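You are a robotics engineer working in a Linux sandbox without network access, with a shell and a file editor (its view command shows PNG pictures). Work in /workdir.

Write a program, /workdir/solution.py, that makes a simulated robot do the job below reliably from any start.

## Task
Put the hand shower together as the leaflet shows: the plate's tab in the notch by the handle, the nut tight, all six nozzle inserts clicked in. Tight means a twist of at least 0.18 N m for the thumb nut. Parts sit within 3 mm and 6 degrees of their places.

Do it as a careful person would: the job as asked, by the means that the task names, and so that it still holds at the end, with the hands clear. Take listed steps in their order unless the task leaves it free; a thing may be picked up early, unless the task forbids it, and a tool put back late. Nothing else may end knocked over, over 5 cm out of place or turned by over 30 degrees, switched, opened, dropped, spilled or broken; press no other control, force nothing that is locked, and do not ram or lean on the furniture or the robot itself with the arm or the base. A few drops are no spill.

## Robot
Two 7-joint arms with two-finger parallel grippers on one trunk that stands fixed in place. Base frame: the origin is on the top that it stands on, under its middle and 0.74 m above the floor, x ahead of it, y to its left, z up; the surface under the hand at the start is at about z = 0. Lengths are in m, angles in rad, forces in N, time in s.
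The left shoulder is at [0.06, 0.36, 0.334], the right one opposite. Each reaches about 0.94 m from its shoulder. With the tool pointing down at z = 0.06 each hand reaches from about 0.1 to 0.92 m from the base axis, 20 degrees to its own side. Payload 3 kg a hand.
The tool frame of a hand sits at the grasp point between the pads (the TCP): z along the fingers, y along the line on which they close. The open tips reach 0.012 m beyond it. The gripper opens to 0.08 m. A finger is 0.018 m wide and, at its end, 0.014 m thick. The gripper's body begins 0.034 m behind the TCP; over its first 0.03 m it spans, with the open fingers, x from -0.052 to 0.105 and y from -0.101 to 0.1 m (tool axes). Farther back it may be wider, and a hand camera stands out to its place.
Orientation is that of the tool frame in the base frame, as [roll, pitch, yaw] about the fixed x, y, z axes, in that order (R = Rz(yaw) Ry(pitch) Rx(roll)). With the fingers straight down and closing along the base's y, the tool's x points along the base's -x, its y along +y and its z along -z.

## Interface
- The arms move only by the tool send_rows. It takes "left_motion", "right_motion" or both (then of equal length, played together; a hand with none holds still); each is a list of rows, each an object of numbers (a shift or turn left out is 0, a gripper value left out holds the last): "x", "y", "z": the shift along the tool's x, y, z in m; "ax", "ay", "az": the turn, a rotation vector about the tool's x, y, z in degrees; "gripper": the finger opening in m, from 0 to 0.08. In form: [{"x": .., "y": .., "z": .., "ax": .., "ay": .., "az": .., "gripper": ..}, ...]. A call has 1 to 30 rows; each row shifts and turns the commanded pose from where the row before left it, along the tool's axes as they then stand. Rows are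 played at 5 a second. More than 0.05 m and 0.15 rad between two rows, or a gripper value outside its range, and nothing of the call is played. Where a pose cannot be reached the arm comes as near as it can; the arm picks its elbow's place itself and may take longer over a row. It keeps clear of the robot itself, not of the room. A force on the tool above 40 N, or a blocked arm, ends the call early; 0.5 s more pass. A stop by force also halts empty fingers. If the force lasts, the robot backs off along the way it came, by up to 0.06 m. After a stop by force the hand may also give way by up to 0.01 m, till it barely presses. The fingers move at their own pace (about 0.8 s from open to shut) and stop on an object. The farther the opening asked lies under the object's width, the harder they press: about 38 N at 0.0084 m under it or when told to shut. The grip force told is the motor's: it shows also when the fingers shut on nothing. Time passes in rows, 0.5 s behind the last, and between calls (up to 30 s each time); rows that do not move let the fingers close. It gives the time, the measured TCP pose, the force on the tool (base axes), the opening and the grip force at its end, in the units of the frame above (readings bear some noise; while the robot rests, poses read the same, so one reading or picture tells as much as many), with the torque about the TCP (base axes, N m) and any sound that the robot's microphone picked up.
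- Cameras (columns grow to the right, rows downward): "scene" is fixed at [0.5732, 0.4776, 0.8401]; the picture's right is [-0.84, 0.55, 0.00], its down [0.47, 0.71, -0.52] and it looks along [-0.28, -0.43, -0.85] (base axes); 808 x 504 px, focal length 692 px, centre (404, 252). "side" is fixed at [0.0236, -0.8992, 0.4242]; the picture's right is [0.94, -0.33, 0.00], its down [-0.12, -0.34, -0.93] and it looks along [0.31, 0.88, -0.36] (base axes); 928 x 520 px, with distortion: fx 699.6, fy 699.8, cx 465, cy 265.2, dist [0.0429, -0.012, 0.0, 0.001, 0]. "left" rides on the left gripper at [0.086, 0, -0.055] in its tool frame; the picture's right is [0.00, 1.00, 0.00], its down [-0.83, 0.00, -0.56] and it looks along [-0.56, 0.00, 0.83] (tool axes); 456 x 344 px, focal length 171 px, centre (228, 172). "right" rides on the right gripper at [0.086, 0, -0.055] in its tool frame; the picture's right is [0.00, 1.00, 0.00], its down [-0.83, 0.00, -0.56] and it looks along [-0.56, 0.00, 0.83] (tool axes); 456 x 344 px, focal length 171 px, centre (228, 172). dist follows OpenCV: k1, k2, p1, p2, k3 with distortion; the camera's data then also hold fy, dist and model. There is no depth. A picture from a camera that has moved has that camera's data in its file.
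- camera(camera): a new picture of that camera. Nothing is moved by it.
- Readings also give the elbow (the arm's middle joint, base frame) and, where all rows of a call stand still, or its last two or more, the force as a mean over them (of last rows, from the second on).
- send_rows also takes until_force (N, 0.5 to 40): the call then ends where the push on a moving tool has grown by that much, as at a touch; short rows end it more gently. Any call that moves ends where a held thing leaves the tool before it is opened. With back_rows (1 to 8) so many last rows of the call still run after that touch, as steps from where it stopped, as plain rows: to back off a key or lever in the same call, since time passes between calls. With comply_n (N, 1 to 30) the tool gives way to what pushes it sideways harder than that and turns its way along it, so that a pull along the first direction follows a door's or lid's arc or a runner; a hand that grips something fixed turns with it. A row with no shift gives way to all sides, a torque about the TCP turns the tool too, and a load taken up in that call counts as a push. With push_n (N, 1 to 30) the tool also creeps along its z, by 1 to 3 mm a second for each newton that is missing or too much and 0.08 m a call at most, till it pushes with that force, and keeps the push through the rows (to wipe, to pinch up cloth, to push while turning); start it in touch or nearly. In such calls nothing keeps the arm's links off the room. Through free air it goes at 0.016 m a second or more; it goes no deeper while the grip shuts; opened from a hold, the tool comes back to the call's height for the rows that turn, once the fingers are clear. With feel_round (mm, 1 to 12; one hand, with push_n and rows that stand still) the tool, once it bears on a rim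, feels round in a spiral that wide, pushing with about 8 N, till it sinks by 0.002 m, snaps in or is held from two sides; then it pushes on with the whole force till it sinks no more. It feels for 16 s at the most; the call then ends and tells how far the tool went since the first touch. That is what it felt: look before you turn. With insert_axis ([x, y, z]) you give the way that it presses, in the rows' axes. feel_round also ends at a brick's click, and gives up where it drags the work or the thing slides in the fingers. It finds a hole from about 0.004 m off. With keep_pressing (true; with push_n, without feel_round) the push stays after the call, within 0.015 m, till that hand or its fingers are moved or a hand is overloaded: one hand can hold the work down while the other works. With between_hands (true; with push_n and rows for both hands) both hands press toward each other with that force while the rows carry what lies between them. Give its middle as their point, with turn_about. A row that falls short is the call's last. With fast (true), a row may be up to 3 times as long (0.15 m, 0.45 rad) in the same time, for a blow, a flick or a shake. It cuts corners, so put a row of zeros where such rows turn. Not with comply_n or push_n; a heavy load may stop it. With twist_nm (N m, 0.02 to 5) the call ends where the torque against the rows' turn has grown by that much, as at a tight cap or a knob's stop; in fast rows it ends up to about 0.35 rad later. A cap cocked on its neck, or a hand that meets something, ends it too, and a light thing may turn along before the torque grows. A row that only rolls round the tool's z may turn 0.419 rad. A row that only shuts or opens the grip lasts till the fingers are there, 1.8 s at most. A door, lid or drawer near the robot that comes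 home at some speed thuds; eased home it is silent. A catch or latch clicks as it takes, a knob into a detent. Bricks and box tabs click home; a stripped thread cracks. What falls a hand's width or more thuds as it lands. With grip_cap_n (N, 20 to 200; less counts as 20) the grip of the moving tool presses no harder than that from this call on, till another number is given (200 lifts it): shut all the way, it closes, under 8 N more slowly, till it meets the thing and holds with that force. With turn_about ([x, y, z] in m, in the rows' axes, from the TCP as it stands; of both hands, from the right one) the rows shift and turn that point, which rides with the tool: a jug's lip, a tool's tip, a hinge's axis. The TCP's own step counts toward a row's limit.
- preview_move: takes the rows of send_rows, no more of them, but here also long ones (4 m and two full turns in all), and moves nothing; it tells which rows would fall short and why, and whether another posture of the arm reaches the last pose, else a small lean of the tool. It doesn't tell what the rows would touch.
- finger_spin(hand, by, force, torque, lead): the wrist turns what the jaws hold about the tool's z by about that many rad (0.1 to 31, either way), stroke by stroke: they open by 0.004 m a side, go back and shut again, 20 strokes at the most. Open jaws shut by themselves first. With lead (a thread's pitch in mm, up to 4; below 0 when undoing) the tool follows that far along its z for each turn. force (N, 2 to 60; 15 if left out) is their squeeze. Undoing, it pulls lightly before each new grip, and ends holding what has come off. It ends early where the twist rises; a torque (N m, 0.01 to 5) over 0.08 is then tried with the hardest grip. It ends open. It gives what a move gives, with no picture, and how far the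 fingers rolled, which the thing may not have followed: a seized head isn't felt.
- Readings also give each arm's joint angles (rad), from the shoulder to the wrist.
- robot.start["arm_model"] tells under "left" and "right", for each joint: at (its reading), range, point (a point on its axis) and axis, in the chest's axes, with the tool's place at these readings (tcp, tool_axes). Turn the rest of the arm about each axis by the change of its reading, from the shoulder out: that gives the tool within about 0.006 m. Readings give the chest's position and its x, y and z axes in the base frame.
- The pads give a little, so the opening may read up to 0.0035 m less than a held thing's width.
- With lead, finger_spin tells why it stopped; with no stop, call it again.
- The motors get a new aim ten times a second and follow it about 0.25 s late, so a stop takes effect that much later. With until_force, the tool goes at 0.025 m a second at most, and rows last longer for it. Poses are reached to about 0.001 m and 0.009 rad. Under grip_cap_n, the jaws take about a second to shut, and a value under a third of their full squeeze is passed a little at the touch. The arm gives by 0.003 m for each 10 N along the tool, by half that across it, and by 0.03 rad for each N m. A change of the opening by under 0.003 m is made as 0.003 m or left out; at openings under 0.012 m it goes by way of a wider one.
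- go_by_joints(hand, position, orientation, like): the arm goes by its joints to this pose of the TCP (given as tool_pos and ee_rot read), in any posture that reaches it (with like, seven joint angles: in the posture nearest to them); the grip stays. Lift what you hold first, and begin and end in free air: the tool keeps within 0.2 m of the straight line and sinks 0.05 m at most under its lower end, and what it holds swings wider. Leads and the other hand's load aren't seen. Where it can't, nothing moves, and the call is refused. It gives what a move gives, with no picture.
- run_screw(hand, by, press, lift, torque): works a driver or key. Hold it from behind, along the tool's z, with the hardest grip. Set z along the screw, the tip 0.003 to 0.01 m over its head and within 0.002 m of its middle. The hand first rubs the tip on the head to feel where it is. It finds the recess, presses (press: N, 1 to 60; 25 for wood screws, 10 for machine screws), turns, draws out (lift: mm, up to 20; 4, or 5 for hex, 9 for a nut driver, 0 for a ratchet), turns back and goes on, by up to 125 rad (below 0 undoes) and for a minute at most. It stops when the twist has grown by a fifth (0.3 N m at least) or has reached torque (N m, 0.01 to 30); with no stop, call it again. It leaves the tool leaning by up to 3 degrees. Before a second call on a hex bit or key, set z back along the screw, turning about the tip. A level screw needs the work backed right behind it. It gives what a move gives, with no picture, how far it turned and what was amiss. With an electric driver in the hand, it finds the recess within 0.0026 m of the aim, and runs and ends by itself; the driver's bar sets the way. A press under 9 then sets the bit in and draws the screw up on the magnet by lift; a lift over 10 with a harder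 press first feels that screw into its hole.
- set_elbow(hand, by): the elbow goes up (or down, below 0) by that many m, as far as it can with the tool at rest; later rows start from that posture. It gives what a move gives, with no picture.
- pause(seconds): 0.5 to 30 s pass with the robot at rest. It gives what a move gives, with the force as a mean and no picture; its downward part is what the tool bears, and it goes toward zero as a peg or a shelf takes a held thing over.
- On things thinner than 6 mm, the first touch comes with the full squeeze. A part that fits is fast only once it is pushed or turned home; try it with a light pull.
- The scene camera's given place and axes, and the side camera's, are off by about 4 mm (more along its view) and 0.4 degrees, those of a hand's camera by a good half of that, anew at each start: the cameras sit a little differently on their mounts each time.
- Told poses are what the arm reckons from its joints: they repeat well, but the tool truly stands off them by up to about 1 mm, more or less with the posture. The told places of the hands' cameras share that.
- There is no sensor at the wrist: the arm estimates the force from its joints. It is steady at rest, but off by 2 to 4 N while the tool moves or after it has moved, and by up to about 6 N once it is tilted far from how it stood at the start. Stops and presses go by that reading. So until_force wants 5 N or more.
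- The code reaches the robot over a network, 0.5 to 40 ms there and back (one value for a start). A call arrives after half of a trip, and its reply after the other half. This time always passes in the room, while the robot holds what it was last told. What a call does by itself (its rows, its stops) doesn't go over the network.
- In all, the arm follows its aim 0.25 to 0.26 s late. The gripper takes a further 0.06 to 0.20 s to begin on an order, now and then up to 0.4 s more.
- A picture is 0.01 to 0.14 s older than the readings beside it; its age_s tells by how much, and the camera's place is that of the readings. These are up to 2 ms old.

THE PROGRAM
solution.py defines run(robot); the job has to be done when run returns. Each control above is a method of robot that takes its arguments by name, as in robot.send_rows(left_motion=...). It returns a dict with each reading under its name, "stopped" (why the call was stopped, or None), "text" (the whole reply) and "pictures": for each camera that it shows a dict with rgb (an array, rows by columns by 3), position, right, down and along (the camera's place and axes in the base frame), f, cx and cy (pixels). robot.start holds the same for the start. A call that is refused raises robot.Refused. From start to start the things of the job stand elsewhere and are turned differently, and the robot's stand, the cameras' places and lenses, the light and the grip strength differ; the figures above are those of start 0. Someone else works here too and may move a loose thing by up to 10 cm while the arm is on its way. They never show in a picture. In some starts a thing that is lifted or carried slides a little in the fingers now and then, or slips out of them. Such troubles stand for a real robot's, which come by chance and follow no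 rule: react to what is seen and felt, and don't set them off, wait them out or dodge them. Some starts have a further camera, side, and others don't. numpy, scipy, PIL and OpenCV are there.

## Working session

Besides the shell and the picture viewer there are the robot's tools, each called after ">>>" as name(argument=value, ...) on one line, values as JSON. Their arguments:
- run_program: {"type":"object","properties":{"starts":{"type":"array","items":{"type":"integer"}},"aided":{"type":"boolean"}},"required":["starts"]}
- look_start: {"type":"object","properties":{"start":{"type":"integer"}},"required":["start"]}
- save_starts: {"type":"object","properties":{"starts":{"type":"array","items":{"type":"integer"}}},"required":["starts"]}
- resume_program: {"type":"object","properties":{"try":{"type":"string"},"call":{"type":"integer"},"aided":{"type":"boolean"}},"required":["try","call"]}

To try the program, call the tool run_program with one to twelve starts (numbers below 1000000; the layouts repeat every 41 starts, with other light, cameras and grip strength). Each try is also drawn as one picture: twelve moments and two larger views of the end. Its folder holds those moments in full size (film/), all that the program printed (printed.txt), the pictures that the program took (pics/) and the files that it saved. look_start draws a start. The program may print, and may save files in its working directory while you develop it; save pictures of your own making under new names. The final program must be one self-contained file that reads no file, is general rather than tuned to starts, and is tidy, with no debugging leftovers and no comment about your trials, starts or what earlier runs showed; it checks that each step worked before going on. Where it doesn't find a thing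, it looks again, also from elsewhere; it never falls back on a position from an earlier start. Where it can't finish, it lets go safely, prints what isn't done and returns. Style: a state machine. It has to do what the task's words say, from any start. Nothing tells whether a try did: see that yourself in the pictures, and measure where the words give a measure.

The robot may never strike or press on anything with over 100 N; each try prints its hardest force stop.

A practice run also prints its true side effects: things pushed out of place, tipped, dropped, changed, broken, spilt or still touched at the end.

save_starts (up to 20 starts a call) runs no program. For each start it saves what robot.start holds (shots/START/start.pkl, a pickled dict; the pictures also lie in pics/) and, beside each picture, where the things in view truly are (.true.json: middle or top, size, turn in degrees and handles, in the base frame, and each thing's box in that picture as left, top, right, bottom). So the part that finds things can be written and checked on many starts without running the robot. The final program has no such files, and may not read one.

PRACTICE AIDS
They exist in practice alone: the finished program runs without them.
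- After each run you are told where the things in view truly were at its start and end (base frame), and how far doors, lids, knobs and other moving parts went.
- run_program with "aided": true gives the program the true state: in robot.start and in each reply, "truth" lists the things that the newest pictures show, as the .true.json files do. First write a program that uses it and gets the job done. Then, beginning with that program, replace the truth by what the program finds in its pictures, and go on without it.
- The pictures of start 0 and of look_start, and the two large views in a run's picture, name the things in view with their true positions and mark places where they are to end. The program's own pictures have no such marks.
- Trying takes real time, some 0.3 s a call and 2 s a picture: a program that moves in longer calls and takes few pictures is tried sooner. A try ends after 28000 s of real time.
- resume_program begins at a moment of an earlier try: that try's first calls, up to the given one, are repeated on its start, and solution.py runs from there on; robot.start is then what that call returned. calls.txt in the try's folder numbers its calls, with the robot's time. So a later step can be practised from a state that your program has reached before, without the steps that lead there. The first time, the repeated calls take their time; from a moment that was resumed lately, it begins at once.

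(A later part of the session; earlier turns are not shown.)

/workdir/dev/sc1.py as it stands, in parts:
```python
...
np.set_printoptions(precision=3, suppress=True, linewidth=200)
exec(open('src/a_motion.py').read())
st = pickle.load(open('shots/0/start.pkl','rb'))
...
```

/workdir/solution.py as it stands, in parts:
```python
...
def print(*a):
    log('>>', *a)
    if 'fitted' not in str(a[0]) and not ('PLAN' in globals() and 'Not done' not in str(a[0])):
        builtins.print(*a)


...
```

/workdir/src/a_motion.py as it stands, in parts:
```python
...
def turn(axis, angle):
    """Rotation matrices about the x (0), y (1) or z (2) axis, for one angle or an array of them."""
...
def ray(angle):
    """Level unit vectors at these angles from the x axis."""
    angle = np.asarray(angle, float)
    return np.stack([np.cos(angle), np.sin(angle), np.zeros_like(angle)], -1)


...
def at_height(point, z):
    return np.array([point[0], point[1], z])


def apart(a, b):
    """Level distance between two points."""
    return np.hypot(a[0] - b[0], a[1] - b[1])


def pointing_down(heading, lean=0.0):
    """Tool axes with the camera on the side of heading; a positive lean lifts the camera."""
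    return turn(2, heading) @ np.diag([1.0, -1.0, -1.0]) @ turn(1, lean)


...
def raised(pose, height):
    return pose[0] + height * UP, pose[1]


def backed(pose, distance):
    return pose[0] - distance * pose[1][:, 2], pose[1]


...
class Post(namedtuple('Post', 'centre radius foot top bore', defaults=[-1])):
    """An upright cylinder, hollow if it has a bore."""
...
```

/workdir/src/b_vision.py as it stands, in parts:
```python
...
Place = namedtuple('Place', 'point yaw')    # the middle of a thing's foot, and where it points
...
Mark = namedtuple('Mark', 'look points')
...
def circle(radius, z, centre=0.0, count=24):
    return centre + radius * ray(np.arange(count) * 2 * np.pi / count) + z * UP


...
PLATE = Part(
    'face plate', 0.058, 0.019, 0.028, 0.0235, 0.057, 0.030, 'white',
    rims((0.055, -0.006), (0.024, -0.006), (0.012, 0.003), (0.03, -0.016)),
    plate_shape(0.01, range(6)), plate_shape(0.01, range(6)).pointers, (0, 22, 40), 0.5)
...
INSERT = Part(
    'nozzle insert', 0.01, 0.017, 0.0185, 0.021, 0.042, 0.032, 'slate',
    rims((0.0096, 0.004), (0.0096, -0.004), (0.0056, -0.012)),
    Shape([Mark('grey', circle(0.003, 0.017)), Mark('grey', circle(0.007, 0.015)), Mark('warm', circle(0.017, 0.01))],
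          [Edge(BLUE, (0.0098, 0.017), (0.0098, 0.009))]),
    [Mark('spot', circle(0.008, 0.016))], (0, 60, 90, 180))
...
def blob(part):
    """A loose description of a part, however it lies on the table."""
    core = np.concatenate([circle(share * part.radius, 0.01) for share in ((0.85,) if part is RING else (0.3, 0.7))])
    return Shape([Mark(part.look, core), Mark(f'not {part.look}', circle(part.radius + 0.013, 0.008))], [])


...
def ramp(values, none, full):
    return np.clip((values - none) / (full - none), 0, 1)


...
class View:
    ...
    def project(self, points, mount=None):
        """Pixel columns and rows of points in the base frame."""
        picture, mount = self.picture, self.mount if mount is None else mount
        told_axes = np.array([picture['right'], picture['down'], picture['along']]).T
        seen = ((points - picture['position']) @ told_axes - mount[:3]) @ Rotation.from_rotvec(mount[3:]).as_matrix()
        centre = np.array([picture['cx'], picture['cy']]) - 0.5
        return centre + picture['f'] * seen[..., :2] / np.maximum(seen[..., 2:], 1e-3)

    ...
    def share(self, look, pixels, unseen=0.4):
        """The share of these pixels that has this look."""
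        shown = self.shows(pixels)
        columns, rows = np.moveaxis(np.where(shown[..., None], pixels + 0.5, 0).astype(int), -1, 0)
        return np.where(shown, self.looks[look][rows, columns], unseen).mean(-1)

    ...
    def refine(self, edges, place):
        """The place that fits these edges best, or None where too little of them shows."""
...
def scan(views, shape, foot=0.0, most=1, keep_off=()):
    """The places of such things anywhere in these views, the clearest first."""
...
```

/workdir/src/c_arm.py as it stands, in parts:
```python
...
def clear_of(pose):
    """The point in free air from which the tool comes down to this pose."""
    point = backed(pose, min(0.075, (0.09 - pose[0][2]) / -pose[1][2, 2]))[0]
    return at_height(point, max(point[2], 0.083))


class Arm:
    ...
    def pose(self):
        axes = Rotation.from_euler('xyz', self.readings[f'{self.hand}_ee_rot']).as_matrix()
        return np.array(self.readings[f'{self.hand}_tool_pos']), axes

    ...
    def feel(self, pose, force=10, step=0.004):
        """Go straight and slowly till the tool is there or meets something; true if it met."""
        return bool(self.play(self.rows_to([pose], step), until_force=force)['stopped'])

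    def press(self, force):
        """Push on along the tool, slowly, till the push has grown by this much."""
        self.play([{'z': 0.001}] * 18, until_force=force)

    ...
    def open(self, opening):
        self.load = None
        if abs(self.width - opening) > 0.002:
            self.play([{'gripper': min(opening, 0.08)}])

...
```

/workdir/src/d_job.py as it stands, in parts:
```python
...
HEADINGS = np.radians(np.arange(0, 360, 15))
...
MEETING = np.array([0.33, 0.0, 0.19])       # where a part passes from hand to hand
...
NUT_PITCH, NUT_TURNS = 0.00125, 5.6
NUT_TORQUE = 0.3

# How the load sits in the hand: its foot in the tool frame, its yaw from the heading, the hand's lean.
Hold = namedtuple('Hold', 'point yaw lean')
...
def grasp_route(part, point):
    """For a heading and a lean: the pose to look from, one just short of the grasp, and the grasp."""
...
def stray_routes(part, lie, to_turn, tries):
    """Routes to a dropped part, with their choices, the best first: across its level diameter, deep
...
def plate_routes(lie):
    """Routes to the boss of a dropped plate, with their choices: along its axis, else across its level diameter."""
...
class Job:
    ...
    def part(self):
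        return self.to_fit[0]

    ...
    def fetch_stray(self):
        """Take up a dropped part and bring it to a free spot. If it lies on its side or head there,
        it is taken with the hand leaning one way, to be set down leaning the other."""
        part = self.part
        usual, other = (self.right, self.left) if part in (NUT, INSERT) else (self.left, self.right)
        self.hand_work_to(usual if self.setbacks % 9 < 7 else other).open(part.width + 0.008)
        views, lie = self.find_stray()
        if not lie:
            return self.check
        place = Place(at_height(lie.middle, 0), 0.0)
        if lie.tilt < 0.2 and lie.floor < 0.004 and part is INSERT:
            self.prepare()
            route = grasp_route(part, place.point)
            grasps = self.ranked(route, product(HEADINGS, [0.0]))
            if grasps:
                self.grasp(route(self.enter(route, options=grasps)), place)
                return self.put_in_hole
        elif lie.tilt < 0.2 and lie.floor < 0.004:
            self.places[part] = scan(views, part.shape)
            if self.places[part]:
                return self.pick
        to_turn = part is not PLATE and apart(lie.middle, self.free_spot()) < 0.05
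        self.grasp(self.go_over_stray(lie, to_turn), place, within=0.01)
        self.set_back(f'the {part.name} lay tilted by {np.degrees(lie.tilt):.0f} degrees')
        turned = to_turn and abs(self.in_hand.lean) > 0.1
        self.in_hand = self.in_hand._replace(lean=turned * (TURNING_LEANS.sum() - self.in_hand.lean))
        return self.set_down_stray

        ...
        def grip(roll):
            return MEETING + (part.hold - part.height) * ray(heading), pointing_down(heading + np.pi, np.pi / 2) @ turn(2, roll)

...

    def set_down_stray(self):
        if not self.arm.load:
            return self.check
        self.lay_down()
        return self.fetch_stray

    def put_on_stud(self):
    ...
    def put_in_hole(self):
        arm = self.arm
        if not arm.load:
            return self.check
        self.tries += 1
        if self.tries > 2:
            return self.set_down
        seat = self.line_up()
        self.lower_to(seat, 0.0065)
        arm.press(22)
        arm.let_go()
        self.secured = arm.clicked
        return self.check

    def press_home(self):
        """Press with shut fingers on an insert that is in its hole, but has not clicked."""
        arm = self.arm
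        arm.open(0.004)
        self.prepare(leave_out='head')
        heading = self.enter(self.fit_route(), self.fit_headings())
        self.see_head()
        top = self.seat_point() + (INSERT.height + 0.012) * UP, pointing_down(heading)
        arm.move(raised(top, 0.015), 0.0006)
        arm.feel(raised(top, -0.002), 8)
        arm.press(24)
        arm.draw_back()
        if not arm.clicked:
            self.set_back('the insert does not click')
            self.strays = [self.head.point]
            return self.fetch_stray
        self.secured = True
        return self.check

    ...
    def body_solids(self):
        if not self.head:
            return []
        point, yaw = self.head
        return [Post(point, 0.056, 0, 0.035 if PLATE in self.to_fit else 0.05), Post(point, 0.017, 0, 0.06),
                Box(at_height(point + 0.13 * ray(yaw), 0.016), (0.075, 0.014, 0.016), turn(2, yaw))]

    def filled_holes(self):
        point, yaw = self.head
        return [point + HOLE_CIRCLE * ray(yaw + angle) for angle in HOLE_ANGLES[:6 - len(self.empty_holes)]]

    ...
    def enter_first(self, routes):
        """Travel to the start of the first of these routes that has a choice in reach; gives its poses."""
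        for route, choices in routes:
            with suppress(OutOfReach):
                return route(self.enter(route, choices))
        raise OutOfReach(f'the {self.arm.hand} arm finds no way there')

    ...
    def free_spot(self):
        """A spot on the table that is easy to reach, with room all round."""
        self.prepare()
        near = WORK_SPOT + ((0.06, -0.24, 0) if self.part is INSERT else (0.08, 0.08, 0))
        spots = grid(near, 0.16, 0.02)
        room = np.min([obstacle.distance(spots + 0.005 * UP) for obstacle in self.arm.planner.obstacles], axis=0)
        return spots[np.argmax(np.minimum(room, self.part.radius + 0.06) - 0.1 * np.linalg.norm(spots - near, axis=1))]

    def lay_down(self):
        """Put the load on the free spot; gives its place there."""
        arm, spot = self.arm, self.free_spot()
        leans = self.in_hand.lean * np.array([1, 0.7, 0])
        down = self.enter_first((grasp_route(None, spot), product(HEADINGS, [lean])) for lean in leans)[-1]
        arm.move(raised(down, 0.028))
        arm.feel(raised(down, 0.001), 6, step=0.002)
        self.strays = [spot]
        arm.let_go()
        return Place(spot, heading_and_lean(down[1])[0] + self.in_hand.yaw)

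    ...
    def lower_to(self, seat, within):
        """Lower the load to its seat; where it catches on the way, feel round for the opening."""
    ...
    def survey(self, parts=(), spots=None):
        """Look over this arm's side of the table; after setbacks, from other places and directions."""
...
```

```bash
cd /workdir; cp -r src src_v044; python3 - <<'E'
import re
p='src/d_job.py'; s=open(p).read()
def rep(a,b):
    global s
    assert s.count(a)==1,(s.count(a),a)
    s=s.replace(a,b)
rep("place = Place(at_height(lie.middle, 0), 0.0)\n        if lie.tilt", "place = Place(at_height(lie.middle, 0), lie.yaw)\n        if lie.tilt")
rep("""    def set_down_stray(self):
        if not self.arm.load:
            return self.check
        self.lay_down()
""","""    def set_down_stray(self):
        \"\"\"Lay a stray down pointing along the table, where the hand has room to lean over it.\"\"\"
        if not self.arm.load:
            return self.check
        self.lay_down(np.radians([75, 90, 105, 255, 270, 285]) - self.in_hand.yaw)
""")
rep("""    def lay_down(self):
        \"\"\"Put the load on the free spot; gives its place there.\"\"\"
        arm, spot = self.arm, self.free_spot()
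        leans = self.in_hand.lean * np.array([1, 0.7, 0])
        down = self.enter_first((grasp_route(None, spot), product(HEADINGS, [lean])) for lean in leans)[-1]
""","""    def lay_down(self, *best_headings):
        \"\"\"Put the load on the free spot; gives its place there.\"\"\"
        arm, spot = self.arm, self.free_spot()
        ways = product(self.in_hand.lean * np.array([1, 0.7, 0]), (*best_headings, HEADINGS))
        down = self.enter_first((grasp_route(None, spot), product(headings, [lean])) for lean, headings in ways)[-1]
""")
rep("""        arm.feel(raised(top, -0.002), 8)
        arm.press(24)
""","""        arm.feel(raised(top, -0.002), 8)
        if arm.pose[0][2] < top[0][2] + INSERT_PROUD:
            arm.press(24)
""")
rep("self.lower_to(seat, 0.0065)","self.lower_to(seat, INSERT_PROUD)")
rep("NUT_TORQUE = 0.3\n","NUT_TORQUE = 0.3\nINSERT_PROUD = 0.0065       # an insert that stands higher over its seat is not in its hole\n")
open(p,'w').write(s)
p='src/b_vision.py'; s=open(p).read()
rep("'nozzle insert', 0.01, 0.017, 0.0185, 0.021, 0.042","'nozzle insert', 0.01, 0.017, 0.0185, 0.0217, 0.042")
open(p,'w').write(s)
E
cat dev/mk.sh dev/fk.sh; bash dev/fk.sh 0 41 2>&1 | tail -15; which flake8 pyflakes pylint ruff; python3 -m pyflakes --version; nproc
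```

```text
#!/bin/bash
# mk.sh dev|final [extra]
cd /workdir/src
case $1 in
 dev) cat a_motion.py b_vision.py c_arm.py d_job.py z_dev.py $2 > ../solution.py;;
 final) cat a_motion.py b_vision.py c_arm.py d_job.py > ../solution.py;;
esac
python3 -m py_compile ../solution.py
cd /workdir; A=$(seq $1 2 $2); B=$(seq $(($1+1)) 2 $2)
(OMP_NUM_THREADS=1 python dev/fake.py $A > /tmp/fa.txt 2>&1 &  OMP_NUM_THREADS=1 python dev/fake.py $B > /tmp/fb.txt 2>&1; wait); cat /tmp/fa.txt /tmp/fb.txt | cut -c1-330
0 2 4 6 8 10 12 14 16 18 20 22 24 26 28 30 32 34 36 38 40 1 3 5 7 9 11 13 15 17 19 21 23 25 27 29 31 33 35 37 39 
 41 cpu 4 sim 188 12 ['put_on_stud: the left arm finds no way there', 'Not done: flow disc, rotor, face plate, spray ring, thumb nut, nozzle '] [(' body', [0.12, -0.1]), (' disc', [0.4, 0.19]), ('rotor', [0.09, 0.12])]
2which: no flake8 in (/usr/local/sbin:/usr/local/bin:/usr/sbin:/usr/bin:/sbin:/bin)
which: no pyflakes in (/usr/local/sbin:/usr/local/bin:/usr/sbin:/usr/bin:/sbin:/bin)
which: no pylint in (/usr/local/sbin:/usr/local/bin:/usr/sbin:/usr/bin:/sbin:/bin)
which: no ruff in (/usr/local/sbin:/usr/local/bin:/usr/sbin:/usr/bin:/sbin:/bin)
python3.13: No module named pyflakes
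```

```bash
cd /workdir; cat dev/fake.py | cut -c1-200; cat src/b_stub.py | cut -c1-200
```

```text
# kinematic stand-in for the robot, to exercise planning and the state machine offline
import sys,time,io,contextlib,traceback;sys.path.insert(0,'/workdir/dev')
from sum2 import truth
import pickle,numpy as np
def build():
    G={}
    exec(compile(''.join(open(f'/workdir/src/{f}.py').read() for f in ('a_motion','b_vision','b_stub','c_arm','d_job')),'sol','exec'),G);return G
class Fake:
    class Refused(Exception):pass
    def __init__(s,G,n):
        n0,n=n,n%41;s.G=G;d=pickle.load(open(f'/workdir/shots/{n}/start.pkl','rb'));s.start=d
        s.T=[dict(t) for t in truth(n)]
        if not any(t['name']=='flow disc' for t in s.T): s.T.append(dict(name='flow disc',centre=[.13,-.05,.005],yaw=0,tilt=0,foot_top_z=[0,.009]))
        ins=[t for t in s.T if t['name']=='nozzle insert']
        if len(ins)<6:
            s.T=[t for t in s.T if t not in ins];x=min(t['centre'][0] for t in ins) if ins else .349;y=max(t['centre'][1] for t in ins) if ins else -.3
            s.T+=[dict(name='nozzle insert',centre=[x+.052*i,y-.055*j,.015],yaw=0,tilt=0,foot_top_z=[.006,.023]) for i in(0,1) for j in(0,1,2)]
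        if n0>40:
            rng=np.random.default_rng(n0);RAD={'flow disc':.027,'rotor':.014,'face plate':.056,'spray ring':.02,'thumb nut':.017,'shower body':.13,'nozzle insert':.04}
            for t in s.T:
                if t['name'] in('nozzle insert','leaflet'):continue
                for k in range(50):
                    a=rng.uniform(0,6.3);c=np.array(t['centre'])+rng.uniform(.03,.1)*np.array([np.cos(a),np.sin(a),0])
                    lf=[u for u in s.T if u['name']=='leaflet'][0]
                    if all(np.hypot(*(c-u['centre'])[:2])>RAD[t['name']]+RAD[u['name']]+.02 for u in s.T if u is not t and u['name'] in RAD) and c[0]>.08 and c[0]+min(RAD[t['name']],.056)<lf['centre']
                        t['centre']=c;break
        s.P={h:G['Planner'](h,d['arm_model'][h]) for h in('left','right')}
        s.q={h:np.array(d[h+'_joint angles'])*G['JOINT_SIGNS'][h] for h in s.P};s.w={h:.08 for h in s.P};s.held={h:None for h in s.P};s.t=0;s.shut=dict(left=0,right=0);s.hist=[];s.calls=0;s.pics=0
    def reply(s,text='',stopped=None):
        r=dict(t=round(s.t,1),text=text,stopped=stopped);s.calls+=1
        for h in s.P:
            p,R=s.P[h].tool_pose(s.q[h]);r[h+'_tool_pos']=p;r[h+'_ee_rot']=s.G['Rotation'].from_matrix(R).as_euler('xyz');r[h+'_width']=s.w[h];r[h+'_joint angles']=s.q[h]*s.G['JOINT_SIGNS'][h];r[h+'_f
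        return r
    def setq(s,h,q):
        p0,R0=s.P[h].tool_pose(s.q[h]);s.q[h]=q;s.hist.append((h,q));p,R=s.P[h].tool_pose(q);t=s.held[h]
        if t and not(t['name']=='thumb nut' and t.get('on')):
            group=[t]
            if t['name']=='spray ring' and t.get('on'): group=[u for u in s.T if u.get('on') or u['name']=='shower body']
            for u in group:
                c0=np.array(u['centre']);c=p+R@R0.T@(c0-p0) if len(group)==1 else c0+(p-p0)*[1,1,0];u['centre']=c;u['foot_top_z']=[z+c[2]-c0[2] for z in u['foot_top_z']]
                if len(group)==1:D=R@R0.T;u['yaw']+=np.degrees(np.arctan2(D[1,0],D[0,0]))
    def send_rows(s,left_motion=None,right_motion=None,until_force=None,push_n=None,twist_nm=None,**k):
        G=s.G;h='left' if left_motion else 'right';p,R=s.P[h].tool_pose(s.q[h]);s.t+=1
        for r in [] if until_force==22 else left_motion or right_motion:
            s.t+=.2;p=p+R@[r.get(a,0) for a in'xyz'];R=R@G['Rotation'].from_rotvec([r.get(a,0) for a in('ax','ay','az')],degrees=True).as_matrix()
            q,m=G['follow'](s.P[h].shoulder,s.q[h][None],p[None],R[None]);s.setq(h,np.clip(q[0],*s.P[h].limits.T))
            if 'gripper' in r:
                s.t+=1;s.shut[h]=r['gripper']==0
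                if r['gripper']>0:
                    s.w[h]=r['gripper']
                    if s.held[h] and s.held[h]['centre'][2]>.012 and s.held[h]['foot_top_z'][0]>.008:s.held[h]['on']=True
                    s.held[h]=None
                else:
                    c=[t for t in s.T if np.hypot(*(np.array(t['centre'])-p)[:2])<.012 and abs(t['centre'][2]-p[2])<.02 and not(t.get('on') and t['name'] not in('spray ring','thumb nut'))];c.sort(key=
                    if c:s.held[h]=c[0];s.w[h]={p.name:p.width for p in(G[k] for k in('DISC','ROTOR','PLATE','RING','NUT','INSERT'))}[c[0]['name']]
                    else:s.w[h]=.026 if h=='right' else 0
        return s.reply('heard: snap' if until_force==22 else '','twist' if twist_nm==.3 else None)
    def go_by_joints(s,hand,position,orientation,like):
        G=s.G;q,m=G['follow'](s.P[hand].shoulder,(np.array(like)*G['JOINT_SIGNS'][hand])[None],np.array([position]),G['Rotation'].from_euler('xyz',orientation).as_matrix()[None])
        s.t+=1+np.abs(q[0]-s.q[hand]).max()/.75;s.setq(hand,q[0]);return s.reply()
    def preview_move(s,**k):return dict(text='every row is in reach')
    def finger_spin(s,hand,**k):
        s.held[hand]['on']=True;s.held[hand]=None;s.t+=170;s.w[hand]=.042;r=s.reply('',"the twist rose");r['fingers rolled']=30;return r
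    def camera(s,camera):
        s.G['TRUTH'][:]=[dict(t) for t in s.T];s.pics+=1;return dict(pictures={camera:None},truth=s.G['TRUTH'])
if __name__=='__main__':
    G=build()
    for n in map(int,sys.argv[1:]):
        r=Fake(G,n);out=io.StringIO();t=time.time()
        with contextlib.redirect_stdout(out):
            try:G['run'](r)
            except Exception:traceback.print_exc(file=out)
        L=[l for l in out.getvalue().split('\n') if l and 'fitted' not in l and 'snap' not in l]
        if L==['The hand shower is put together.']: print(n,end=' ',flush=True);continue
        print('\n',n,f'cpu {time.time()-t:.0f} sim {r.t:.0f}',len(L),[l[:70] for l in dict.fromkeys(L)][-4:],[(t['name'][-5:],np.round(t['centre'][:2],2).tolist()) for t in r.T if not t.get('on') and 

TRUTH = []
class View:
    def __init__(self, picture, mount, load=None):
        self.truth, self.mount = list(TRUTH), mount
    def pit(self, point):
        return 0
    def match(self, marks, point, yaw, unseen):
        return np.array([float(any(apart(p.point, point) < .004 and abs(p.point[2] - point[2]) < .009 for n in NAMES.values() for p in true_places(self, n) if n != 'shower body'))])
NAMES = {id(p.shape): p.name for p in (DISC, ROTOR, PLATE, RING, NUT, INSERT)}
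def true_places(view, name):
    out = []
    for t in view.truth:
        if t['name'] == name:
            yaw = np.radians(t['yaw'])
            back = {'shower body': 0.073, 'face plate': 0.0035}.get(name, 0)
            p = at_height(np.array(t['centre']) - back * ray(yaw), t['foot_top_z'][0])
            if name == 'leaflet':
                yaw += np.pi / 2
                p = p - 0.0965 * ray(yaw)
            out.append(Place(p, yaw))
    return out
def sight(view, shape, guess, reach):
    near = [p for p in true_places(view, NAMES.get(id(shape), 'shower body')) if apart(p.point, guess.point) < reach and abs(p.point[2] - guess.point[2]) < 0.009]
    return min(near, key=lambda p: apart(p.point, guess.point)) if near else None
def scan(views, shape, foot=0.0, most=1, keep_off=()):
    return [p for v in views[:1] for p in true_places(v, NAMES.get(id(shape), 'shower body')) if p.point[2] < 0.01][:most]
def find_leaflet(views):
    return true_places(views[0], 'leaflet')[0]
def fit_mount(views, shape, places):
    return np.zeros(6), places[-1]
```

```bash
cd /workdir; bash dev/mk.sh final; python3 - <<'E'
import ast,re,collections
src=open('solution.py').read(); t=ast.parse(src)
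names=collections.Counter(re.findall(r'[A-Za-z_]\w*',src))
defs=set()
for n in ast.walk(t):
    if isinstance(n,(ast.FunctionDef,ast.ClassDef)): defs.add(n.name)
    elif isinstance(n,ast.Name) and isinstance(n.ctx,ast.Store): defs.add(n.id)
    elif isinstance(n,ast.Attribute) and isinstance(n.ctx,ast.Store): defs.add(n.attr)
    elif isinstance(n,(ast.Import,ast.ImportFrom)):
        for a in n.names: defs.add(a.asname or a.name)
print('once:',[d for d in defs if names[d]<2])
for f in ast.walk(t):
    if isinstance(f,ast.FunctionDef):
        st={n.id for n in ast.walk(f) if isinstance(n,ast.Name) and isinstance(n.ctx,ast.Store)}|{a.arg for a in f.args.args}
        ld={n.id for n in ast.walk(f) if isinstance(n,ast.Name) and isinstance(n.ctx,ast.Load)}
        u=st-ld-{'_','self'}
        if u: print('unused local',f.name,u)
L=src.split('\n'); print(len(L))
for i,l in enumerate(L):
    if len(l)>120: print(i+1,len(l),l.strip()[:150])
E
```

```text
once: []
1604
232 121 own += [np.linalg.norm(centres[:, outer:] - centres[:, [k]], axis=2) - radii[k] - self.OWN_GAP for k in range(3)]
393 121 Shape([Mark('blue', circle(0.0245, 0.009)), Mark('blue', circle(0.012, 0.009)), Mark('table', circle(0.034, 0.005))],
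405 122 Shape([Mark('dark', circle(0.0175, 0.006)), Mark('table', circle(0.006, 0.004)), Mark('table', circle(0.028, 0.004))],
479 123 cool = np.maximum(ramp(bluer, -0.06, -0.03), cv2.dilate(warm, np.ones((5, 5))))     # wood tints what is next to it
507 127 return np.array([self.share(look, self.project(points[..., None, :] + spots @ axes), unseen) for look, spots in marks])
540 121 place = self.refine([edge for edge in shape.edges if not edge.centre.any()], Place(points[best], yaw or 0.0))
1035 128 return MEETING + (part.hold - part.height) * ray(heading), pointing_down(heading + np.pi, np.pi / 2) @ turn(2, roll)
1150 125 grip = at_height(point + 0.165 * ray(along), 0.022), pointing_down(along + side * np.pi, lean if side else -lean)
1297 124 return [Post(point, 0.013, -1, 1) for point in self.filled_holes() + [place.point for place in self.places[INSERT]]]
1306 125 return [post._replace(radius=post.radius - 0.002, top=post.top - 0.001) for post in solids] + self.body_solids()[-1:]
1416 125 return self.enter_first(plate_routes(lie) if part is PLATE else stray_routes(part, lie, to_turn, self.tries))
1544 124 points = [place.point for place in scan(self.survey(), blob(part), most=3, keep_off=known + self.body_solids())]
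1545 121 self.strays = sorted([point for point in points if apart(point, self.head.point) > 0.06] + [self.head.point],
```

```bash
cd /workdir; python3 - <<'E'
import glob
S={p:open(p).read() for p in ['src/a_motion.py','src/b_vision.py','src/c_arm.py','src/d_job.py']}
def rep(a,b):
    hits=[p for p in S if a in S[p]]
    assert len(hits)==1 and S[hits[0]].count(a)==1,(hits,a)
    S[hits[0]]=S[hits[0]].replace(a,b)
rep("own += [np.linalg.norm(centres[:, outer:] - centres[:, [k]], axis=2) - radii[k] - self.OWN_GAP for k in range(3)]",
    "own += [np.linalg.norm(centres[:, outer:] - centres[:, [k]], axis=2) - radii[k] - self.OWN_GAP\n                for k in range(3)]")
rep("Mark('blue', circle(0.012, 0.009)), Mark('table', circle(0.034, 0.005))],","Mark('blue', circle(0.012, 0.009)),\n           Mark('table', circle(0.034, 0.005))],")
rep("Mark('table', circle(0.006, 0.004)), Mark('table', circle(0.028, 0.004))],","Mark('table', circle(0.006, 0.004)),\n           Mark('table', circle(0.028, 0.004))],")
rep("        cool = np.maximum(ramp(bluer, -0.06, -0.03), cv2.dilate(warm, np.ones((5, 5))))     # wood tints what is next to it",
    "        by_wood = cv2.dilate(warm, np.ones((5, 5)))     # wood tints what is next to it\n        cool = np.maximum(ramp(bluer, -0.06, -0.03), by_wood)")
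rep("        return np.array([self.share(look, self.project(points[..., None, :] + spots @ axes), unseen) for look, spots in marks])",
    "        return np.array([self.share(look, self.project(points[..., None, :] + spots @ axes), unseen)\n                         for look, spots in marks])")
rep("            place = self.refine([edge for edge in shape.edges if not edge.centre.any()], Place(points[best], yaw or 0.0))",
    "            centred = [edge for edge in shape.edges if not edge.centre.any()]\n            place = self.refine(centred, Place(points[best], yaw or 0.0))")
rep("            return MEETING + (part.hold - part.height) * ray(heading), pointing_down(heading + np.pi, np.pi / 2) @ turn(2, roll)",
    "            axes = pointing_down(heading + np.pi, np.pi / 2) @ turn(2, roll)\n            return MEETING + (part.hold - part.height) * ray(heading), axes")
rep("            grip = at_height(point + 0.165 * ray(along), 0.022), pointing_down(along + side * np.pi, lean if side else -lean)\n            return [(clear_of(grip), grip[1]), backed(grip, 0.04), grip]",
    "            axes = pointing_down(along + side * np.pi, lean if side else -lean)\n            grip = at_height(point + 0.165 * ray(along), 0.022), axes\n            return [(clear_of(grip), axes), backed(grip, 0.04), grip]")
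rep("        return [Post(point, 0.013, -1, 1) for point in self.filled_holes() + [place.point for place in self.places[INSERT]]]",
    "        points = self.filled_holes() + [place.point for place in self.places[INSERT]]\n        return [Post(point, 0.013, -1, 1) for point in points]")
rep("        return [post._replace(radius=post.radius - 0.002, top=post.top - 0.001) for post in solids] + self.body_solids()[-1:]",
    "        handle = self.body_solids()[-1]\n        return [post._replace(radius=post.radius - 0.002, top=post.top - 0.001) for post in solids] + [handle]")
rep("""            with suppress(OutOfReach):
                return self.enter_first(plate_routes(lie) if part is PLATE else stray_routes(part, lie, to_turn, self.tries))""",
"""            routes = plate_routes(lie) if part is PLATE else stray_routes(part, lie, to_turn, self.tries)
            with suppress(OutOfReach):
                return self.enter_first(routes)""")
rep("""            points = [place.point for place in scan(self.survey(), blob(part), most=3, keep_off=known + self.body_solids())]
            self.strays = sorted([point for point in points if apart(point, self.head.point) > 0.06] + [self.head.point],
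                                 key=lambda point: apart(point, self.lost_at))""",
"""            places = scan(self.survey(), blob(part), most=3, keep_off=known + self.body_solids())
            points = [place.point for place in places if apart(place.point, self.head.point) > 0.06]
            self.strays = sorted(points + [self.head.point], key=lambda point: apart(point, self.lost_at))""")
for p in S: open(p,'w').write(S[p])
E
bash dev/mk.sh final; awk 'length>120' solution.py; bash dev/fk.sh 0 9
```

```text
0 2 4 6 8 1 3 5 7 9 
```

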